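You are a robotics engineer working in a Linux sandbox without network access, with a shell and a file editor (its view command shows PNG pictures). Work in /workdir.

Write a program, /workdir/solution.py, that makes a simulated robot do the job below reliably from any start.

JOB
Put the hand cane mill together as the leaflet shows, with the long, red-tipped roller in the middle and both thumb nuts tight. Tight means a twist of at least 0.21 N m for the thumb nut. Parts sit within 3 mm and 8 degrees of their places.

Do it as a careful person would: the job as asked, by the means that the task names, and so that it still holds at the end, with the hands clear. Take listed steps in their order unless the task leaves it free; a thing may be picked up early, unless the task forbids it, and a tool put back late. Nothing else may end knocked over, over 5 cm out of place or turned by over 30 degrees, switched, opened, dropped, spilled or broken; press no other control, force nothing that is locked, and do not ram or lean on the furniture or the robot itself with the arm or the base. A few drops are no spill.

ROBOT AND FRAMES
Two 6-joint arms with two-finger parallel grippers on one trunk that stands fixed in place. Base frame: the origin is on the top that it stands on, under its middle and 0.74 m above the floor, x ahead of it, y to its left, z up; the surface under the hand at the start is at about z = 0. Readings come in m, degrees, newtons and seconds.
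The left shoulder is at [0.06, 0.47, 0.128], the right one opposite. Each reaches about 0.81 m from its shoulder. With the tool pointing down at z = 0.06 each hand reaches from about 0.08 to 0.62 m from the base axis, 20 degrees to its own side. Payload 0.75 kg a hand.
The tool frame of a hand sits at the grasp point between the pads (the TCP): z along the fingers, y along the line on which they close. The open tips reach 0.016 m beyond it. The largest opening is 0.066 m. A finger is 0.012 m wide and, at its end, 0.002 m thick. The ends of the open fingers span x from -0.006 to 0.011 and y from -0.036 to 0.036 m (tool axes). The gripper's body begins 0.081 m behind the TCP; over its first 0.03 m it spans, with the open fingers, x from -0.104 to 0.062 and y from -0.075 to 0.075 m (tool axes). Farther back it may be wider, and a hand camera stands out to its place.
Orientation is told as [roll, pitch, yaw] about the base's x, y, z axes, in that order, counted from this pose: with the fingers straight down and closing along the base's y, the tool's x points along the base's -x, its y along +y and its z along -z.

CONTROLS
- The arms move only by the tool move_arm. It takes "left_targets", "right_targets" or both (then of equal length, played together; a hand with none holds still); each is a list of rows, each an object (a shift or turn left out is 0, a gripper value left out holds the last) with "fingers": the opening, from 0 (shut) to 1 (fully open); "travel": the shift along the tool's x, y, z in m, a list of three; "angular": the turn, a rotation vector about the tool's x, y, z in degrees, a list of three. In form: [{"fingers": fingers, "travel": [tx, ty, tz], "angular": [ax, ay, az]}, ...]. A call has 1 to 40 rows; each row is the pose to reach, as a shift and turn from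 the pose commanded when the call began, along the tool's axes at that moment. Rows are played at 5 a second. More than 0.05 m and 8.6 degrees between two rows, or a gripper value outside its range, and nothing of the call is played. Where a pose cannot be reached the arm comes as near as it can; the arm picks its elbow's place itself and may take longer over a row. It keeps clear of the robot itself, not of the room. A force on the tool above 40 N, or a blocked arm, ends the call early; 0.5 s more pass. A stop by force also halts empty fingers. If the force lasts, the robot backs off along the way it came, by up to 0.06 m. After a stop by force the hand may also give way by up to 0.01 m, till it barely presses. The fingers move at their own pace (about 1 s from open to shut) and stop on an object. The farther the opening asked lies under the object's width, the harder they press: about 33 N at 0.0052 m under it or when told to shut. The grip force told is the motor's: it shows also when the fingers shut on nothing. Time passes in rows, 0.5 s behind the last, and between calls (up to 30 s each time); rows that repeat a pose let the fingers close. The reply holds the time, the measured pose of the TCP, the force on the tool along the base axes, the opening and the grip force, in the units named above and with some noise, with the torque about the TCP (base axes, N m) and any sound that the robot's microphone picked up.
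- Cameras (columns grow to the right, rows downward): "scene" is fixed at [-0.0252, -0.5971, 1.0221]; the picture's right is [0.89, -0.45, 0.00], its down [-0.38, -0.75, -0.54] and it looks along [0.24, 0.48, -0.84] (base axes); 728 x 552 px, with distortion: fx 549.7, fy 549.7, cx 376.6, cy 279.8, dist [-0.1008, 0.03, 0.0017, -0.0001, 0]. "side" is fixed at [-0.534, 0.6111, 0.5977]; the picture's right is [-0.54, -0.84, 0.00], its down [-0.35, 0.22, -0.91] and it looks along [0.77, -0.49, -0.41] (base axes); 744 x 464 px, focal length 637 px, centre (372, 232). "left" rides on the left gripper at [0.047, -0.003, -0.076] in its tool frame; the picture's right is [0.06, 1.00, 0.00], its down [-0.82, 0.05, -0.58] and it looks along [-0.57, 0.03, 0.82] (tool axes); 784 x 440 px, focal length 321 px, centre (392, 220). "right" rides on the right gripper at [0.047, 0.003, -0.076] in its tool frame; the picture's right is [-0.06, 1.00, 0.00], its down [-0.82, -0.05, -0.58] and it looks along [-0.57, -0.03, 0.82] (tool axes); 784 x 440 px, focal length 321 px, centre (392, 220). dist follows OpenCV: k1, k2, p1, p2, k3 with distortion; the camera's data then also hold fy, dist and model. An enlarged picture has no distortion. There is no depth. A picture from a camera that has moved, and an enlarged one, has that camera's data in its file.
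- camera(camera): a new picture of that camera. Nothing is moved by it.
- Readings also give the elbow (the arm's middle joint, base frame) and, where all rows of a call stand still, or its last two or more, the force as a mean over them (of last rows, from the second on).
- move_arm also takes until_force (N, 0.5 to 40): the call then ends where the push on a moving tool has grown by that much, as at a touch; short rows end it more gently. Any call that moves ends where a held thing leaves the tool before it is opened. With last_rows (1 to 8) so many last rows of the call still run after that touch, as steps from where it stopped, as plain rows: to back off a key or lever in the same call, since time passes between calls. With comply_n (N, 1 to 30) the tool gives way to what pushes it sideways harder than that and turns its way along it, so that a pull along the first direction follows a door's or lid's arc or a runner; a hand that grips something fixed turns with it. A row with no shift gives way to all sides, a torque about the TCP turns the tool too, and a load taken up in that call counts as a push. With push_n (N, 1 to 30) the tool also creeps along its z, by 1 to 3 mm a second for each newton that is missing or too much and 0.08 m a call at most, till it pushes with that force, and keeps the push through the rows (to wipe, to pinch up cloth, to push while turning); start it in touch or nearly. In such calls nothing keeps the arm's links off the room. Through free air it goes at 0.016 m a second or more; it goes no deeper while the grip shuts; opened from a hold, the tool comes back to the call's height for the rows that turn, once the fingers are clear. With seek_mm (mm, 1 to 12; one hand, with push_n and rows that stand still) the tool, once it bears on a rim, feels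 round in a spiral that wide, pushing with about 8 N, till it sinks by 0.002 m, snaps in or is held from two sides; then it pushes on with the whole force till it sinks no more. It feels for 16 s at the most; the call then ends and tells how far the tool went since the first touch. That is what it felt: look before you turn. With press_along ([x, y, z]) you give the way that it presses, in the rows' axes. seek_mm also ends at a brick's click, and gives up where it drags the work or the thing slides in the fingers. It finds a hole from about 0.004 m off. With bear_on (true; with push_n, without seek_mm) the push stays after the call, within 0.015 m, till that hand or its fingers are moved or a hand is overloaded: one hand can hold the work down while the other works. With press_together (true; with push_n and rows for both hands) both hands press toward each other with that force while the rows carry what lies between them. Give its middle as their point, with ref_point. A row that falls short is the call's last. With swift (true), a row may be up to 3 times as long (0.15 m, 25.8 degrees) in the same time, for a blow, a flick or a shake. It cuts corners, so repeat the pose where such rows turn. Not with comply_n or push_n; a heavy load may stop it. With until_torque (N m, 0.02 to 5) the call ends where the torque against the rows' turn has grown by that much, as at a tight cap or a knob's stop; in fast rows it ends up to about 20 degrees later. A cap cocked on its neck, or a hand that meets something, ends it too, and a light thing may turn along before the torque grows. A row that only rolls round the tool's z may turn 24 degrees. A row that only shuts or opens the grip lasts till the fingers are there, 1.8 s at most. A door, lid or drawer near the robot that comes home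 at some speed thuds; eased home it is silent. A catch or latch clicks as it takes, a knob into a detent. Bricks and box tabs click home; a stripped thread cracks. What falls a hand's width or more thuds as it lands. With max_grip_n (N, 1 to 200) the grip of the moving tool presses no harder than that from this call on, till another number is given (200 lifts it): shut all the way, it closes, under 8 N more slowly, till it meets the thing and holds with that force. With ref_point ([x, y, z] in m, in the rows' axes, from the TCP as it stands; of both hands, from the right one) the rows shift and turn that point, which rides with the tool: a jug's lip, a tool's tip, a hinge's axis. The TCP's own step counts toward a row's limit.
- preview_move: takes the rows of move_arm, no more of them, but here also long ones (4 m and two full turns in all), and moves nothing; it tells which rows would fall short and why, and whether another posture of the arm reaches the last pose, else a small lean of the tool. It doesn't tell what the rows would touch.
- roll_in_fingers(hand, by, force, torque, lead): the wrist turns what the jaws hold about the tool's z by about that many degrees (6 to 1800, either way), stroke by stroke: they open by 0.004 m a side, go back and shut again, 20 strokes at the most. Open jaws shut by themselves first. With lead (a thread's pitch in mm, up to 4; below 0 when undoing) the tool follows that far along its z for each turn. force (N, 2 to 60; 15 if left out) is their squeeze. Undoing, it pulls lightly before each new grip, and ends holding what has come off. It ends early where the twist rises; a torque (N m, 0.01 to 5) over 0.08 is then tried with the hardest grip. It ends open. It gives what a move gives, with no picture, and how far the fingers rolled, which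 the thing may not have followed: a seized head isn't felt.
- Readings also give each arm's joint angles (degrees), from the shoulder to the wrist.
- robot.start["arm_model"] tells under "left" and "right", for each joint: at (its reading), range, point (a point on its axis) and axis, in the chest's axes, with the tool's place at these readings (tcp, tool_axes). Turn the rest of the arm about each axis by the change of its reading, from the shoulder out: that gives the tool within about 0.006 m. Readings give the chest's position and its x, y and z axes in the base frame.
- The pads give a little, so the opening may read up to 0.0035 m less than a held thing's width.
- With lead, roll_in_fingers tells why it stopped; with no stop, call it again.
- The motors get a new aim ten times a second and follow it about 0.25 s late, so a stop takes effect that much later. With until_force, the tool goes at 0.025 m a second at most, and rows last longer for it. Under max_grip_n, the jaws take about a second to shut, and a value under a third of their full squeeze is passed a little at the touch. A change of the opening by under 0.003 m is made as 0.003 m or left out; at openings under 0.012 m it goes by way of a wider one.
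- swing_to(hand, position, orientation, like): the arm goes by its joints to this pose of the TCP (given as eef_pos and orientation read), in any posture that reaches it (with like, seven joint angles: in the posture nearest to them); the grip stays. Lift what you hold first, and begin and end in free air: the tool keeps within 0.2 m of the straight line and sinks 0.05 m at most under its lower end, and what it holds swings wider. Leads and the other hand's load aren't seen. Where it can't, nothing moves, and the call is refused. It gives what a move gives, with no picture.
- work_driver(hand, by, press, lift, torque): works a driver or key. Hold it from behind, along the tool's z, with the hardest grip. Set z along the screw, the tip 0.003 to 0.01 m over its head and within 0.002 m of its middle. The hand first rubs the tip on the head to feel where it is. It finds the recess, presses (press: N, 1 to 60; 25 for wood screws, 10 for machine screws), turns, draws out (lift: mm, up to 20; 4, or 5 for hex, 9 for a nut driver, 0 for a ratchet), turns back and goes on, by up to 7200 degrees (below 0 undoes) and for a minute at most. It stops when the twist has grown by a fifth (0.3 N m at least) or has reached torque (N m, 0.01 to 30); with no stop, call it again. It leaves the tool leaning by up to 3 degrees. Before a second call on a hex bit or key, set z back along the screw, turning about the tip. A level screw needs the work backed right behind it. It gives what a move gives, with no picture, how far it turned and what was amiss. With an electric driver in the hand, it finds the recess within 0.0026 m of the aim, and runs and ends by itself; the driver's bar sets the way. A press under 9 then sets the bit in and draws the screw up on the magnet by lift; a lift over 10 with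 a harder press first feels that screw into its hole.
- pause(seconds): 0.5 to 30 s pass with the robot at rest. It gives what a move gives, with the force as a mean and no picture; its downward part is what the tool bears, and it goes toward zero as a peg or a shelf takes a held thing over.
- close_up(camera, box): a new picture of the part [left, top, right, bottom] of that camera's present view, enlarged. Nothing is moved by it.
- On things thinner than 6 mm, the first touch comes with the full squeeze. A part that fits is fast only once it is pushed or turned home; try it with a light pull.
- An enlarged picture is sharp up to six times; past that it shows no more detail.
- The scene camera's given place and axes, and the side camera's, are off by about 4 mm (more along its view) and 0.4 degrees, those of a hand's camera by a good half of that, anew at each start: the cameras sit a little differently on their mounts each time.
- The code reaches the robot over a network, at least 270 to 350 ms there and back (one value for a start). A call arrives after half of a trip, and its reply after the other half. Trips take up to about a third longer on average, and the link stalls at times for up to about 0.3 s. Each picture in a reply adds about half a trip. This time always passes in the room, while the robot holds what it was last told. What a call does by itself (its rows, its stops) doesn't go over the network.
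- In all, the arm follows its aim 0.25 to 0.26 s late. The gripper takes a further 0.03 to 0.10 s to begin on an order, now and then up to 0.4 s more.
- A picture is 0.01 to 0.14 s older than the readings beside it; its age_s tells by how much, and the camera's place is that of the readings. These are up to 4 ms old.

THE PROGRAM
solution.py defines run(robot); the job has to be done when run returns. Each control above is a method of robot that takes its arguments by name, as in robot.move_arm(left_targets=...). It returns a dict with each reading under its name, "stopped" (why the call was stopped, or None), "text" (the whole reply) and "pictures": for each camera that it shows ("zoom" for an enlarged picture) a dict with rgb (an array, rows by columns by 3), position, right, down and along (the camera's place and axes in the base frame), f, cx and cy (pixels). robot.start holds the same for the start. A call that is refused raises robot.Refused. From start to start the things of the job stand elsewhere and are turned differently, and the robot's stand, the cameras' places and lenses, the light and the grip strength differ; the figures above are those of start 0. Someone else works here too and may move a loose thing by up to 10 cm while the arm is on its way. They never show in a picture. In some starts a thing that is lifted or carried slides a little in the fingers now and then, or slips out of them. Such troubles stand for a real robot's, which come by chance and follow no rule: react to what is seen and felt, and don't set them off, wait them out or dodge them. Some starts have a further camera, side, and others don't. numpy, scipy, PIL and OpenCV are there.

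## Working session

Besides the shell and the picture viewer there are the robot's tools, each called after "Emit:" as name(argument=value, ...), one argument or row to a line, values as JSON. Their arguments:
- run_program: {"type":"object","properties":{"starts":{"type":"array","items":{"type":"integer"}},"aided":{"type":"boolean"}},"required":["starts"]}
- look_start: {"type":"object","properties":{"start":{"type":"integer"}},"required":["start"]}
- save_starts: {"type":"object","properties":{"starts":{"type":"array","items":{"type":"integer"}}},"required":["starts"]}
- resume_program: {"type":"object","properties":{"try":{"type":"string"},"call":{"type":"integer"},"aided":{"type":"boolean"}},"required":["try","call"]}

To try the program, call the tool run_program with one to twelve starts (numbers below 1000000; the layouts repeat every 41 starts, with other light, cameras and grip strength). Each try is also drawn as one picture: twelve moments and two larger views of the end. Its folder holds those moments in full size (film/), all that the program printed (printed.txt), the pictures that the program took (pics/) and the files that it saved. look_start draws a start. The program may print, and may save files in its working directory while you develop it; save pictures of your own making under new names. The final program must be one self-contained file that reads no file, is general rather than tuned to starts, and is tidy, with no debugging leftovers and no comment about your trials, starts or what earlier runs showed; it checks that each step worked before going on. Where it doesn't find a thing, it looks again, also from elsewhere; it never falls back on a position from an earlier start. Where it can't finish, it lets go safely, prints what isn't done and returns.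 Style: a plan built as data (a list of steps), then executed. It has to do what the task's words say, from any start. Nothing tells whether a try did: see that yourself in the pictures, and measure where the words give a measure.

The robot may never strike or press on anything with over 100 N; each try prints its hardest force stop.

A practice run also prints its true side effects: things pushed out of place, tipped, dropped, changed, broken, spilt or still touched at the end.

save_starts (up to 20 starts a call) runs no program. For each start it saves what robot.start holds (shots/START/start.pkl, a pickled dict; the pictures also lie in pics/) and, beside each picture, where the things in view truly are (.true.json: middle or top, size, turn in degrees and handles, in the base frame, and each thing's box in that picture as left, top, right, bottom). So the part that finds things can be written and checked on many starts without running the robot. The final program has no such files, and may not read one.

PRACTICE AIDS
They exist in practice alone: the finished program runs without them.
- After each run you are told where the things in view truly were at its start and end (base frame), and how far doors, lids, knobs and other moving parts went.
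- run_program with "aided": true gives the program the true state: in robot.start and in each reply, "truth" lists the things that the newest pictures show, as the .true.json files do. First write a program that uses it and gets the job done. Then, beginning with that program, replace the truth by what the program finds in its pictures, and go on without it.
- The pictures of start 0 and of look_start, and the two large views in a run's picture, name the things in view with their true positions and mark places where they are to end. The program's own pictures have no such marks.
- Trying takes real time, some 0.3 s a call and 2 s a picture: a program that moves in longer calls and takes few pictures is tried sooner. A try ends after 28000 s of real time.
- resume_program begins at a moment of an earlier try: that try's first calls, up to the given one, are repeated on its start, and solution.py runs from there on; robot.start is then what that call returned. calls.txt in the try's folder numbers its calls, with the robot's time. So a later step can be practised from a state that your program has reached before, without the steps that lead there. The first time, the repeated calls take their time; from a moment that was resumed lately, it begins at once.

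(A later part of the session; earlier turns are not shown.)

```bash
        return inverse(view) @ thing.pose, rates, rates @ self.covariance @ rates.T + axes @ noise @ axes.T

    def observe(self, camera, picture, thing, view_rates, turns=(0,)):
        """Matches a thing, trying these turns about its axis, and learns from a good match."""
        pose, rates, covariance = self.expect(camera, picture, thing, view_rates)
        blockers = self.blockers(camera, camera.view(picture), thing)
        tries = [(match(picture, thing.kind.shape, pose @ spin(Z, turn), covariance, blockers), turn) for turn in turns]
        found, turn = max(tries, key=lambda pair: pair[0].merit if pair[0] else -1)
        if not found or found.support < SEEN or found.surprise > 4.5 or found.length < 50:
            return None
        thing.pose = thing.pose @ spin(Z, turn)
        gain = self.covariance @ rates.T @ inverse(covariance)
        after = inverse(inverse(covariance) + found.information)
        self.covariance = self.covariance - gain @ (covariance - after) @ gain.T
        change = gain @ twist_from(pose @ spin(Z, turn), found.pose)
        for member, slot in self.slots.items():
            member.correct(change[slot])
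        return found

    def look(self, camera, target=None, turns=(0,), picture=None):
        """Takes a picture, learns from the landmarks in it, and gives the match of the target."""
        picture = picture or camera.picture()
        view_rates, back = camera.view_rates(picture), inverse(camera.view(picture))
        slot = self.slots[camera]
        self.covariance[slot, slot] += np.diag((0.005 * camera.doubt) ** 2)
        sizes = {thing: Outline(picture, thing.kind.shape, back @ thing.pose, camera.blockers(), 40).length
                 for thing in self.things
                 if thing.in_hand is None and thing is not target and thing.kind not in (LEAFLET, BLOCK)}
        for thing in sorted(sizes, key=lambda thing: (thing.kind is not BASE, -sizes[thing]))[:6]:
            if sizes[thing] > 80:
                self.observe(camera, picture, thing, view_rates)
        return target and self.observe(camera, picture, target, view_rates, turns)

    def look_at_load(self, arm):
        """Measures how a held part sits in the fingers."""
        picture, part = arm.picture(), arm.load
        axes = np.kron(np.eye(2), arm.mount[:3, :3].T)
        for slack in (1, 3):
            found = match(picture, part.kind.shape, inverse(arm.mount) @ part.in_hand,
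                          axes @ np.diag((slack * IN_HAND) ** 2) @ axes.T, arm.blockers()[:2])
            if found and found.support > SEEN:
                break
        else:
            return None
        part.in_hand = arm.mount @ found.pose
        self.look(arm, picture=picture)
        part.in_hand = arm.mount @ found.pose
        return found
E
cat > src/7_planning.py <<'E'
# ---------------------------------------------------------------- planning

TIGHT, ROOMY, WIDE = 2, 7, 18   # margins round obstacles
BACK_OFF = 55                   # how far from a grasp the hand comes in and goes out


class Relief:
    """The height of all that stands on the table."""
    CELL, CORNER, CELLS = 2, np.array([-300, -1200]), np.array([650, 1200])

    def __init__(self, solids):
        self.height = np.zeros(self.CELLS, np.float32)
        for shape, pose in solids:
            back = inverse(pose)
            for solid, planes in zip(shape.solids, shape.planes):
                cells = self.cells(apply(pose, solid.points))
                box = tuple(slice(low, high + 1) for low, high in zip(cells.min(0), cells.max(0)))
                places = np.moveaxis(np.mgrid[box], 0, -1) * self.CELL + self.CORNER
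                enter, leave = pierce(planes, apply(back, np.insert(places, Z, 2000, -1)), -back[:3, Z])
                self.height[box] = np.maximum(self.height[box], np.where(leave > enter, 2000 - enter, 0))
        self.levels = {}

    def cells(self, points):
        return np.clip(((points[..., :2] - self.CORNER) / self.CELL + 0.5).astype(int), 0, self.CELLS - 1)

    def touches(self, points, margin):
        """For each set of points, whether one of them comes within the margin of something."""
        if margin not in self.levels:
            disc = cv2.getStructuringElement(cv2.MORPH_ELLIPSE, (2 * round(margin / self.CELL) + 1,) * 2)
            grown = cv2.dilate(self.height, disc)
            self.levels[margin] = grown + np.float32({TIGHT: 0.3, ROOMY: 0.3, WIDE: WIDE}[margin])
        cells = self.cells(points)
        return (points[..., Z] < self.levels[margin][cells[..., 0], cells[..., 1]]).any(-1)

    def free_spots(self):
        """Places on the table, and the room round each."""
        room = cv2.distanceTransform((self.height < 1).astype(np.uint8), cv2.DIST_L2, 5) * self.CELL
        spots = np.mgrid[130:520:10, -520:521:10].reshape(2, -1).T
        return spots, room[tuple(self.cells(spots).T)]


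def forearm_points(arm, joints):
    """Points along the underside of the forearm."""
    elbow, wrist, _ = arm.links(joints)
    share = np.linspace(0, 1, 8)[:, None]
    line = elbow[..., None, :3, 3] * share + wrist[..., None, :3, 3] * (1 - share)
    return line + arm.shoulder[:3, 3] - (0, 0, 25)


def opening(grip):
    return min(FULL_GAP, grip.width + 18)


@dataclass(eq=False)
class Site:
    """Where a part lies or is to go."""
    poses: np.ndarray       # of the part, all as good as each other
    way: tuple              # offsets through which it is carried there, or away backwards
    max_tilt: float = 52


def table_site(kind, pose):
    return Site(pose @ spin(Z, np.arange(kind.turns) * 360 / kind.turns), ((0, 0, 32), (0, 0, 0)))


def grip_costs(arm, site, holds, kind, relief):
    """For each pose of a site and each grip, how awkward it is; infinite if impossible."""
    tools = site.poses[:, None] @ np.array([grip.pose for grip in holds])
    tilt, slope = 180 - lean(tools), np.abs(90 - lean(tools, Y))
    costs = (tilt / kind.easy_tilt) ** 2 + (slope / 10) ** 2 + [grip.cost for grip in holds]
    costs[(tilt > site.max_tilt) | (slope > 25)] = np.inf
    for column, grip in enumerate(holds):
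        rows = np.flatnonzero(np.isfinite(costs[:, column]))
        tool = tools[rows, column]
        poses = np.stack([shift(*offset) @ tool for offset in site.way]
                         + [tool @ shift(z=-BACK_OFF * share) for share in (0.4, 1)], 1)
        joints = arm.joints_for(poses)
        cost = 0.5 * arm.strain(joints).max(1) + 0.05 * (joints[:, 0, 5] / 90) ** 2
        cost[np.ptp(joints[..., 5], axis=1) > 90] = np.inf
        good = np.isfinite(cost)
        points = apply(poses[good], hand_skin(opening(grip), 7))
        blocked = relief.touches(points, TIGHT) | relief.touches(forearm_points(arm, joints[good]), WIDE)
        cramped = relief.touches(points[..., hand_skin(opening(grip), 7)[:, Z] < 0, :], ROOMY)
        cost[good] += np.where(blocked.any(1), np.inf, 0.6 * cramped.any(1))
        costs[rows, column] += cost
    return costs


def relay_sites(kind, arms, relief):
    """Free places where a part can be put down, to be taken by the other hand or another way."""
    spots, room = relief.free_spots()
    offsets = np.array([spots - arm.shoulder[:2, 3] for arm in arms])
    reach, waist = np.linalg.norm(offsets, axis=2), np.abs(np.degrees(np.arctan2(offsets[..., Y], offsets[..., X])))
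    shared = (np.maximum(reach - 520, 0) + 8 * np.maximum(waist - 71, 0)).max(0)
    own = np.abs(reach - 420) + 3 * np.maximum(waist - 45, 0)
    sites = []
    for rest in kind.rests[:2]:
        size = np.linalg.norm(apply(rest, kind.shape.corners)[:, :2], axis=1).max()
        turns = range(0, 360, 30) if lean(rest) > 1 or kind.turns < 6 else (0,)
        for demerit, count in ((shared, 6), (own[0], 1), (own[1], 1)):
            order = np.argsort(demerit - 1.5 * np.minimum(room - size, 45))
            order = order[room[order] > size + 12]
            for spot in spots[order[thinned(spots[order], 45, count)]]:
                sites += [table_site(kind, shift(*spot) @ spin(Z, turn) @ rest) for turn in turns]
    return sites


HANDING_ON = 1.2    # cost of putting a part down and taking it again


def best_site(part, arms, goal, relief, holds, start_costs):
    """The first move of the cheapest way to the goal: arm, grip, site and cost.

    start_costs gives for each arm the cost of holding the part now by each of the grips in holds.
    """
    def options(sites, onward):
        for site, rest in zip(sites, onward):
            for arm, start in start_costs.items():
                usable = np.flatnonzero(np.isfinite(start))
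                if len(usable) and np.isfinite(rest):
                    costs = grip_costs(arm, site, [holds[i] for i in usable], part.kind, relief).min(0)
                    best = np.argmin(costs + start[usable])
                    yield costs[best] + start[usable[best]] + rest, arm, usable[best], site

    def cheapest(found):
        return min(found, key=lambda option: option[0], default=(np.inf,))

    direct = cheapest(options([goal], [0]))
    if direct[0] < min(start.min() for start in start_costs.values()) + HANDING_ON:
        return direct
    sites = relay_sites(part.kind, arms, relief)
    table = np.array([[grip_costs(arm, site, part.kind.grips, part.kind, relief).min(0) for arm in arms]
                      for site in [goal] + sites])
    onward = np.r_[0, np.full(len(sites), np.inf)]
    for _ in range(3):
        onward[1:] = HANDING_ON + (table[1:] + (table + onward[:, None, None]).min(0)).min((1, 2))
    return cheapest([direct, *options(sites, onward[1:])])


def route(arm, goal, relief):
    """Postures through which the arm, with what it holds, gets clear to the goal posture."""
    skin = hand_skin(round(arm.gap), 14)
    hand = len(skin)
    if arm.load:
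        skin = np.r_[skin, apply(arm.load.in_hand, arm.load.kind.shape.skin(9))]

    def length(a, b):
        return np.linalg.norm((b - a) * JOINT_LEVER, axis=-1)

    def price(a, b):
        count = int(length(a, b) / 10) + 1
        joints = a + (b - a) * ((np.arange(count) + 0.5) / count)[:, None]
        points = apply(arm.pose_at(joints), skin)
        risk = (1000 * relief.touches(points, TIGHT) + 15 * relief.touches(points, ROOMY)
                + 5 * relief.touches(points, WIDE) + 15 * relief.touches(forearm_points(arm, joints), WIDE)
                + 0.8 * (points[:, :hand, Z].min(1) < 160))
        return length(a, b) * (1 + risk.mean()) + 25

    def vias(end):
        tool, waist = arm.pose_at(end), spin(Z, arm.side * end[0])
        poses = [shift(*(tool[:3, 3] + waist[:3, :3] @ (-inward, 0, up))) @ waist @ spin(Y, -tilt) @ waist.T
                 @ shift(*-tool[:3, 3]) @ tool for up, inward, tilt in
                 itertools.product((0, 35, 75, 125, 180), (0, 50, 110, 180), (0, 22))][1:]
        joints = arm.joints_for(np.array(poses))
        joints = joints[np.isfinite(arm.strain(joints))]
        return [(end, 0)] + [(via, price(end, via)) for via in joints]

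    pairs = sorted(((first[1] + last[1] + length(first[0], last[0]), first, last)
                    for first, last in itertools.product(vias(arm.joints), vias(goal))), key=lambda pair: pair[0])
    best, best_price = None, 3000 + pairs[0][0] + 2 * length(arm.joints, goal) + 4000
    for bound, (first, out), (last, back) in pairs[:400]:
        if bound > best_price:
            break
        total = out + back + price(first, last)
        if total < best_price:
            best, best_price = [first] * bool(out) + [last] * bool(back) + [goal], total
    if best is None:
        raise Trouble(f'no free way for the {arm.name} arm')
    return best


def viewpoint(arm, point, relief, ranges, slant=15, heading=None):
    """Cost and posture of the best view of a point, about `slant` off the vertical."""
    yaw, tilt, reach = np.array(list(itertools.product(range(0, 360, 15), (-20, 0, 15, 30, 45), ranges))).T
    spot = arm.mount[:3, 3] + reach[:, None] * spin(Y, -14)[:3, Z]
    turn = spin(Z, yaw + RANDOM.uniform(0, 15)) @ spin(Y, tilt) @ DOWNWARD
    turn = np.concatenate([turn, turn @ spin(Z, 180), turn @ spin(Z, 90), turn @ spin(Z, -90)])
    tools = shift(*point) @ turn @ np.tile(shift(*-spot.T), (4, 1, 1))
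    joints = arm.joints_for(tools)
    costs = (arm.strain(joints) + ((180 - lean(tools @ spin(Y, -14)) - slant) / 20) ** 2
             + np.tile(reach / ranges[0], 4) + np.linalg.norm((joints - arm.joints) * JOINT_LEVER, axis=1) / 600)
    if heading is not None:
        costs += ((joints[:, 5] - heading) / 25) ** 2
    for i in np.argsort(costs)[:min(60, np.isfinite(costs).sum())]:
        points = np.r_[apply(tools[i], hand_skin(FULL_GAP, 14)), forearm_points(arm, joints[i])]
        if not relief.touches(points, WIDE):
            return costs[i], joints[i]
    return np.inf, None
E
cat > src/8_job.py <<'E'
# ---------------------------------------------------------------- the job

@dataclass(frozen=True)
class Step:
    title: str
    kind: Kind
    y: float                # its place along the mill
    seat: float             # height of its underside when it is home
    entry: float            # and when it first has to be lined up
    way: tuple              # how it comes there, as offsets from the entry in the mill's axes
    on_shaft: bool = False
    drop: float = 0         # it is let go so far above its seat, to keep the fingertips clear
    twist: float = 0        # N m to tighten it with


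OVERHEAD = ((0, 0, 24), (0, 0, 4))
ROLLERS = (('middle', 0, LONG, LONG_ROLLER), ('left', PITCH, SHORT, SHORT_ROLLER), ('right', -PITCH, SHORT, SHORT_ROLLER))
STUDS = (('left', STUD_Y), ('right', -STUD_Y))
PLAN = [
    *(Step(f'{where} roller', kind, y, ROLLER_SEAT, BEARING_TOP,
           ((-48, y / 10, 22), (0, y / 16, 8), (0, 0, 4))) for where, y, kind, _ in ROLLERS),
    *(Step(f'{where} spacer tube', TUBE, y, TUBE_SEAT, STUD_TOP, OVERHEAD) for where, y in STUDS),
    Step('bridge plate', PLATE, 0, PLATE_SEAT, STUD_TOP, ((0, 0, 52), (0, 0, 36), (0, 0, 4))),
    *(Step(f'{where} thumb nut', NUT, y, PLATE_TOP, STUD_TOP, OVERHEAD, twist=0.3) for where, y in STUDS),
    *(Step(f'{where} bush', BUSH, y, BUSH_SEAT, ROLLER_SEAT + length, OVERHEAD, True, 4.5)
      for where, y, _, length in ROLLERS),
    *(Step(f'{where} gear', GEAR, y, GEAR_SEAT, ROLLER_SEAT + length, OVERHEAD, True)
      for where, y, _, length in ROLLERS),
    Step('crank', CRANK, 0, CRANK_SEAT, ROLLER_SEAT + LONG_ROLLER, OVERHEAD, True),
]

PARKED = np.array([-35, -38, 112, 0, 106, 0.])
SEARCH_OFFSETS = np.r_[[(0, 0)], circle(1.2, 4), [(0, 0)], circle(2.2, 6, phase=45), circle(3.2, 8)]


class Job:
    def __init__(self, robot):
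        self.robot = robot
        self.arms = [Arm(robot, name) for name in ('left', 'right')]
        self.cameras = [Camera(robot, name) for name in ('scene', 'side') if name in robot.start['pictures']]
        self.world = World(self.arms + self.cameras)
        self.base = None
        self.fitted = {}    # the part that each finished step put in

    def relief(self, but=None):
        solids = self.world.solids(but)
        for leaflet in self.world.of_kind(LEAFLET):
            depth = apply(inverse(self.base.pose) @ leaflet.pose, (0, 96, 0))[0, X]
            solids.append((WALL, self.base.pose @ shift(depth)))
        return Relief(solids)

    # ------------------------------------------------------------ moving about

    def go(self, arm, joints):
        """Takes an arm to a posture through free air, with the other one out of the way."""
        for other in self.arms:
            if other is not arm:
                self.park(other)
        self.follow_route(arm, joints)

    def follow_route(self, arm, joints):
        if arm.astray:
            arm.swing(arm.joints)
        for via in route(arm, joints, self.relief()):
            arm.travel(via)

    def park(self, arm):
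        if np.abs(arm.joints - PARKED).max() > 6:
            self.follow_route(arm, PARKED)

    def face(self, point, ranges, arms=None, **wishes):
        """Brings a free hand's camera to bear on a point, and gives that arm."""
        relief = self.relief()
        views = [(*viewpoint(arm, point, relief, ranges, **wishes), arm) for arm in arms or self.arms if not arm.load]
        _, joints, arm = min(views, key=lambda view: view[0])
        if joints is None:
            raise Trouble('no view of ' + str(np.round(point)))
        self.go(arm, joints)
        if arm.gap < FULL_GAP - 2:
            arm.set_gap(FULL_GAP)
        return arm

    def calibrate(self):
        """Shows the mill to each hand's camera from several postures."""
        for arm in self.arms:
            for heading, slant in ((0, 20), (80, 15), (150, 25), (60, 40), (-70, 20), (-20, 35)):
                self.face(apply(self.base.pose, (0, 0, 30))[0], (300, 360, 430), [arm], slant=slant, heading=heading)
                self.world.look(arm, self.base)

    # ------------------------------------------------------------ where parts go

    def shaft(self, step):
        return next(part for done, part in self.fitted.items() if done.kind in (SHORT, LONG) and done.y == step.y)

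    def goal(self, step):
        seat = self.base.pose @ shift(0, step.y, step.seat + step.drop)
        turns = np.arange(step.kind.turns) * 360 / step.kind.turns
        if step.kind in (GEAR, CRANK):
            keyed = inverse(seat) @ self.shaft(step).pose
            turns = math.degrees(math.atan2(keyed[Y, X], keyed[X, X])) + 60 * np.arange(6)
            if step.kind is CRANK:
                turns = turns[np.argsort(np.sin(np.radians(turns)))[:1]]
        elif step.kind is PLATE:
            turns += 90
        above = step.entry - step.seat - step.drop
        way = [self.base.pose[:3, :3] @ offset + (0, 0, above) for offset in step.way]
        return Site(seat @ spin(Z, turns), (*way, (0, 0, 0)), 3.5 if step.twist else 47)

    def measure_shaft(self, step):
        """Finds how the roller that a part goes onto leans and is turned."""
        roller = self.shaft(step)
        for slant in (18, 28, 10):
            arm = self.face(apply(self.base.pose, (0, step.y, step.entry - 8))[0], (125, 160, 200), slant=slant)
            self.world.doubt(roller, spread((0.2, 0.2, 0.3), (1, 1, 5)))
            if self.world.look(arm, roller, turns=range(0, 60, 12)):
                return
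        raise Trouble('cannot make out the shaft')

    # ------------------------------------------------------------ picking and placing

    def pick(self, step):
        """Takes up the part for a step that is easiest to bring home."""
        goal, options = self.goal(step), []
        for part in self.world.of_kind(step.kind):
            if not part.fitted:
                site, whole = table_site(part.kind, part.pose), self.relief()
                costs = {arm: grip_costs(arm, site, part.kind.grips, part.kind, whole) for arm in self.arms}
                cost, *move = best_site(part, self.arms, goal, self.relief(part), part.kind.grips,
                                        {arm: table.min(0) for arm, table in costs.items()})
                if np.isfinite(cost):
                    arm, index, _ = move
                    turn = inverse(part.pose) @ site.poses[costs[arm][:, index].argmin()]
                    options.append((cost, part, arm, part.kind.grips[index], turn))
        if not options:
            raise Trouble(f'cannot get at a {step.kind.name}')
        cost, part, arm, grip, turn = min(options, key=lambda option: option[0])
        print(f'  picking with the {arm.name} hand')
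        hold = turn @ grip.pose
        self.go(arm, arm.joints_for(part.pose @ hold @ shift(z=-BACK_OFF)))
        arm.set_gap(opening(grip))
        self.world.doubt(part, ON_TABLE)
        if not self.world.look(arm, part):
            raise Trouble(f'the {part.kind.name} is not where it was')
        tool = part.pose @ hold
        arm.glide(tool @ shift(z=-22), 8)
        arm.glide(tool @ shift(z=-5), 5)
        arm.glide(tool, 3)
        in_hand = inverse(arm.pose) @ part.pose
        arm.set_gap(0)
        if abs(arm.gap - grip.width) > 5:
            arm.set_gap(opening(grip))
            arm.glide(tool @ shift(z=-BACK_OFF), 8)
            raise Trouble(f'missed the {part.kind.name}')
        arm.load, arm.grip = part, grip
        part.in_hand = shift(y=-(in_hand @ hold)[Y, 3]) @ in_hand
        arm.glide(shift(z=32) @ tool, 5)
        return arm

    def check_load(self, arm):
        if arm.gap < arm.grip.width - 6 or not self.world.look_at_load(arm):
            raise Trouble(f'lost sight of the {arm.load.kind.name} in the hand')

    def carry(self, arm, pose, pace=5, learn=True):
        """Moves the held part straight to a pose; gives how far from it it ends."""
        arm.glide(pose @ inverse(arm.load.in_hand), pace, learn)
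        if arm.gap < arm.grip.width - 6:
            raise Trouble(f'the {arm.load.kind.name} slipped out')
        return (arm.pose @ arm.load.in_hand)[:3, 3] - pose[:3, 3]

    def line_up(self, arm, pose):
        """Brings the underside of the held part to a pose as nearly as the joints allow."""
        for _ in range(5):
            askew = arm.pose @ arm.load.in_hand
            tool = pose @ inverse(arm.load.in_hand)
            swing = (askew[:3, 3] - arm.pose[:3, 3]) - (pose[:3, 3] - tool[:3, 3])
            aim = shift(*-swing) @ pose if np.linalg.norm(swing) < 1.5 else pose
            self.carry(arm, aim, 3)
            miss = (arm.pose @ arm.load.in_hand)[:3, 3] - pose[:3, 3]
            if np.linalg.norm(miss[:2]) < 0.55 and abs(miss[Z]) < 1.5:
                break

    def bring(self, arm, site):
        """Carries the held part to the start of a site's way; gives the pose that it is to end in."""
        part = arm.load
        costs = grip_costs(arm, site, [self.present_grip(arm)], part.kind, self.relief())[:, 0]
        pose = site.poses[costs.argmin()]
        self.go(arm, arm.joints_for(shift(*site.way[0]) @ pose @ inverse(part.in_hand)))
        self.check_load(arm)
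        return pose

    @staticmethod
    def present_grip(arm):
        return Grip(inverse(arm.load.in_hand), arm.grip.width, 0)

    def let_go(self, arm):
        part = arm.load
        part.pose = arm.pose @ part.in_hand
        arm.set_gap(opening(arm.grip))
        arm.load = part.in_hand = None
        arm.glide(arm.pose @ shift(z=-BACK_OFF), 7)

    def put_down(self, arm, site):
        part, pose = arm.load, self.bring(arm, site)
        self.carry(arm, shift(z=12) @ pose)
        self.line_up(arm, shift(z=4) @ pose)
        self.carry(arm, shift(z=-2) @ pose, 1.5, learn=False)
        self.let_go(arm)
        part.pose = pose
        self.world.doubt(part, ON_TABLE)
        if not self.world.look(arm, part):
            raise Trouble(f'the {part.kind.name} did not stay where it was put')

    def insert(self, arm, step, site):
        """Lowers the held part home, hopping about a little wherever it catches."""
        part, home = arm.load, self.bring(arm, site)
        top = step.entry - step.seat - step.drop
        aside = np.zeros(3)
        if step.on_shaft:
            tip = apply(self.shaft(step).pose, (0, 0, step.entry - ROLLER_SEAT))[0]
            aside[:2] = (tip - home[:3, 3])[:2]

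        def level(height, offset=(0, 0)):
            return shift(*offset, height) @ shift(*aside * np.clip(height / top, 0, 1)) @ home

        for offset in site.way[1:-2]:
            self.carry(arm, shift(*offset) @ home)
        if len(site.way) > 3:
            self.check_load(arm)
        height, bottom = top + 4, top - 4 if step.twist else 0
        for hop, offset in enumerate(SEARCH_OFFSETS):
            self.line_up(arm, level(height, offset))
            while True:
                aim = max(height - 11, bottom - 4)
                reached = aim + self.carry(arm, level(aim, offset), 2.5, learn=False)[Z]
                print(f'    hop {hop} aim {aim:.1f} reached {reached:.1f}')
                if reached < bottom + 1.5 or (step.twist and reached < top + 1):
                    return
                if reached > height - 2:
                    break
                height = reached
            height = reached + 4
        raise Trouble(f'the {part.kind.name} will not go home')

    def tighten(self, arm, step):
        for _ in range(4):
            reply = arm.note(self.robot.roll_in_fingers(hand=arm.name, by=1800, torque=step.twist, lead=1.25))
            print(reply['text'][-500:], reply['stopped'], (arm.pose @ arm.load.in_hand)[:3, 3])
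        arm.lose_aim()

    def confirm(self, arm, step, part, site):
        """Looks whether the part sits where it should."""
        seat = self.base.pose @ shift(0, step.y, step.seat)
        part.pose[:3, 3] = seat[:3, 3]
        self.world.doubt(part, spread((0.7, 0.7, 2.5), (1.5, 1.5, 4)))
        found = self.world.look(arm, part)
        print('    confirm', found and round(found.support, 2), np.round(part.pose[:3, 3] - seat[:3, 3], 1), lean(part.pose).round(1))

    def do(self, step):
        print(step.title)
        if step.on_shaft:
            self.measure_shaft(step)
        while True:
            arm = self.pick(step)
            part, goal = arm.load, self.goal(step)
            self.check_load(arm)
            cost, *move = best_site(part, self.arms, goal, self.relief(), [self.present_grip(arm)], {arm: np.zeros(1)})
            if not np.isfinite(cost):
                raise Trouble('nowhere to put it')
            if move[-1] is goal:
                break
            self.put_down(arm, move[-1])
        self.insert(arm, step, goal)
        if step.twist:
            self.tighten(arm, step)
        self.let_go(arm)
        self.confirm(arm, step, part, goal)
        part.fitted, self.fitted[step] = True, part
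E
python3 - <<'E'
import re
p='/workdir/src/2_shapes.py'; s=open(p).read()
s=s.replace("FINGER, PALM, STAND = finger_shape(), palm_shape(), stand_shape()","FINGER, PALM, STAND = finger_shape(), palm_shape(), stand_shape()\nWALL = Shape().prism(rectangle(0, 120, -1300, 1300), 0, 1500)")
open(p,'w').write(s)
E
cat > build.py <<'E'
import glob,sys
def text(): return '\n\n'.join(open(f).read() for f in sorted(glob.glob('/workdir/src/*.py')))
if __name__=='__main__':
    open('/workdir/mill.py','w').write(text())
    if 'final' in sys.argv: open('/workdir/solution.py','w').write(text())
E
cat > dev.py <<'E'
"""development harness: recording, truth, overlays, checkpoints, mock robot"""
import os
for v in ('OMP_NUM_THREADS','OPENBLAS_NUM_THREADS'): os.environ[v]='1'
import sys,pickle,time,traceback,builtins
import numpy as np, cv2
import mill as m
from mill import *
cv2.setNumThreads(1)
np.set_printoptions(suppress=True,linewidth=200,precision=2)
KINDS={k.name:k for k in (BASE,BLOCK,LEAFLET,SHORT,LONG,TUBE,PLATE,NUT,BUSH,GEAR,CRANK)}
class Rec:
    def __init__(s,robot): s.r=robot; s.start=robot.start; s.Refused=robot.Refused; s.n=0; s.truth=robot.start.get('truth'); s.f=open('log.txt','w'); s.last=robot.start
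    def __getattr__(s,n):
        if n.startswith('__'): raise AttributeError(n)
        def f(**k):
            r=getattr(s.r,n)(**k); s.n+=1
            if r.get('truth'): s.truth=r['truth']
            if 'left_eef_pos' in r: s.last=r
            extra=[l for l in r['text'].split('\n') if not l.startswith(('left_','right_','t:','chest'))] if n not in('camera','close_up') else ''
            s.f.write(f"{s.n} {n} t={r.get('t')} {r['stopped'] or ''} {extra or ''}\n"); s.f.flush()
            return r
        return f
    def log(s,*a): s.f.write('   '+' '.join(map(str,a))+'\n'); s.f.flush()
def truth_pose(t):
    k=KINDS[t['name']]; c=np.array(t['centre'])*1000
    if t['tilt']<5: return shift(c[0],c[1],22 if k is TUBE and c[2]>50 else 0)@spin(Z,t['yaw'])@shift(-51.5 if k is CRANK else 0)
    return shift(c[0],c[1])@spin(Z,t['yaw'])@min(k.rests,key=lambda r:abs(lean(r)-t['tilt']))
def draw(picture,things,blockers=(),colour=(255,0,255),im=None):
    im=picture.rgb[...,::-1].copy() if im is None else im
    for shape,pose in things:
        o=Outline(picture,shape,pose,list(blockers),260)
        if len(o.marks):
            for u in o.project(pose)[0]: cv2.circle(im,(int(u[0]*16),int(u[1]*16)),9,colour,-1,cv2.LINE_AA,4)
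    return im
STATE=dict(rec=None,pic=None,im=None,k=0,keep=[])
_match=m.match
def flush():
    if STATE['im'] is not None: cv2.imwrite(f"ov/{STATE['k']:03d}.jpg",STATE['im'],[1,88]); STATE['im']=None
def match(picture,shape,pose,cov,blockers):
    r=_match(picture,shape,pose,cov,blockers); rec=STATE['rec']
    if rec and r and STATE.get('on',True):
        if STATE['pic'] is not picture: flush(); STATE.update(pic=picture,im=picture.rgb[...,::-1].copy(),k=rec.n)
        name=[k.name for k in KINDS.values() if k.shape is shape]; name=name[0] if name else '?'
        rec.log(f"{name}: sup {r.support:.2f} sur {r.surprise:.1f} len {r.length:.0f} d",twist_from(pose,r.pose)*[1,1,1,57.3,57.3,57.3])
        draw(picture,[(shape,r.pose)],blockers,(255,0,255) if r.support>SEEN else (0,255,255),STATE['im'])
    return r
m.match=match
def start(robot):
    rec=STATE['rec']=Rec(robot); os.makedirs('ov',exist_ok=True)
    def pr(*a,**k): builtins.print(*a,**k); rec.log('>',*a)
    m.print=pr
    return rec
def seed_truth(job,truth,base):
    job.base=job.world.add(BASE,shift(*base),spread((10,10,.05),(.01,.01,2)))
    job.world.add(LEAFLET,shift(base[0]+325,base[1])@spin(Z,-90))
    for t in truth:
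        if t['name']!='leaflet': job.world.add(KINDS[t['name']],truth_pose(t),spread((3,3,.1),(.1,.1,2)))
class P(pickle.Pickler):
    def persistent_id(s,o):
        if isinstance(o,Rec): return ('rec',0)
        if isinstance(o,Kind): return ('kind',o.name)
        if isinstance(o,Step): return ('step',PLAN.index(o))
class U(pickle.Unpickler):
    def persistent_load(s,i): return STATE['rec'] if i[0]=='rec' else KINDS[i[1]] if i[0]=='kind' else PLAN[i[1]]
def checkpoint(job,tag):
    with open(f'ck_{tag}.pkl','wb') as f: P(f).dump(job)
    STATE['rec'].log(f'CHECKPOINT {tag} call {STATE["rec"].n}')
def restore(path): return U(open(path,'rb')).load()
E
cat > mock.py <<'E'
"""kinematic stand-in: perfect arm, no pictures (vision stubbed)"""
import dev
from dev import *
class Mock:
    class Refused(Exception): pass
    def __init__(s,start):
        s.start=start; s.aim={}; s.gap={'left':.066,'right':.066}; s.t=0; s.calls=0
        for h in s.gap: s.aim[h]=Arm(s,h).read_pose
    def reply(s):
        s.calls+=1; r=dict(stopped=None,text='',t=s.t)
        for h in s.gap:
            a=Arm.__new__(Arm); a.side=-1 if h=='left' else 1; sh=shift(60,-470*a.side,128); q=a.solve(inverse(sh)@s.aim[h]); assert np.isfinite(q).all()
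            sag=.0036*(np.linalg.norm(a.links(q)[1][:2,3])-80); M=sh@a.links(q+[0,sag,.45,0,0,0])[-1]
            r[h+'_eef_pos']=M[:3,3]/1000; r[h+'_orientation']=Rotation.from_matrix((M@DOWNWARD)[:3,:3]).as_euler('xyz',degrees=True); r[h+'_finger_gap']=s.gap[h]
        return r
    def swing_to(s,hand,position,orientation,like):
        o=orientation; s.aim[hand]=shift(*np.array(position)*1000)@spin(Z,o[2])@spin(Y,o[1])@spin(X,o[0])@DOWNWARD; s.t+=2; return s.reply()
    def move_arm(s,**k):
        for h in s.gap:
            rows=k.get(h+'_targets')
            if not rows: continue
            assert len(rows)<=40; prev=np.zeros(6); s.t+=.2*len(rows)+.85
            for w in rows:
                v=np.r_[w['travel'],w['angular']]; d=twist_from(nudge(IDENTITY,prev*[1,1,1,.01745,.01745,.01745]),nudge(IDENTITY,v*[1,1,1,.01745,.01745,.01745]))
                assert np.linalg.norm(d[:3])<.05 and np.degrees(np.linalg.norm(d[3:]))<8.6 and np.linalg.norm(v[3:])<172,(v,prev); prev=v
                if 'fingers' in w: s.gap[h]=w['fingers']*.066 or s.width/1000
            s.aim[h]=s.aim[h]@nudge(IDENTITY,np.r_[v[:3]*1000,np.radians(v[3:])])
        return s.reply()
    def roll_in_fingers(s,**k): return s.reply()
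def shots(n):
    import json,glob
    st=pickle.load(open(f'/workdir/shots/{n}/start.pkl','rb')); th={}
    for f in glob.glob(f'/workdir/shots/{n}/pics/*.true.json'):
        for t in json.load(open(f))['things']: th[(t['name'],tuple(t['centre']))]=t
    return st,list(th.values())
E
python3 build.py; python3 -c "
import time; t=time.time(); import dev; print(time.time()-t, len(dev.hand_skin(40,7)), len(dev.hand_skin(40,14)))
import json; print(json.load(open('/workdir/shots/3/pics/000_scene.true.json')).keys())
"
```

```text
0.4783344268798828 2151 601
dict_keys(['time_s', 'things'])
```

```bash
cd /workdir && ls && wc -l src/*.py
```

```text
__pycache__
build.py
cal1.py
cal2.py
cal3.py
dev.py
fit.py
geo.py
geo2.py
geo3.py
geom.json
jt1.py
jt2.py
kin.py
lib.py
mill.py
mock.py
montage.py
old
pics
plot.py
rect.py
runs
shapes.py
shots
solution.py
src
start0
sv.py
t1.py
tmp
vis.py
   79 src/1_frames.py
  305 src/2_shapes.py
  183 src/3_vision.py
  184 src/4_arms.py
  108 src/5_world.py
  198 src/7_planning.py
  277 src/8_job.py
 1334 total
```

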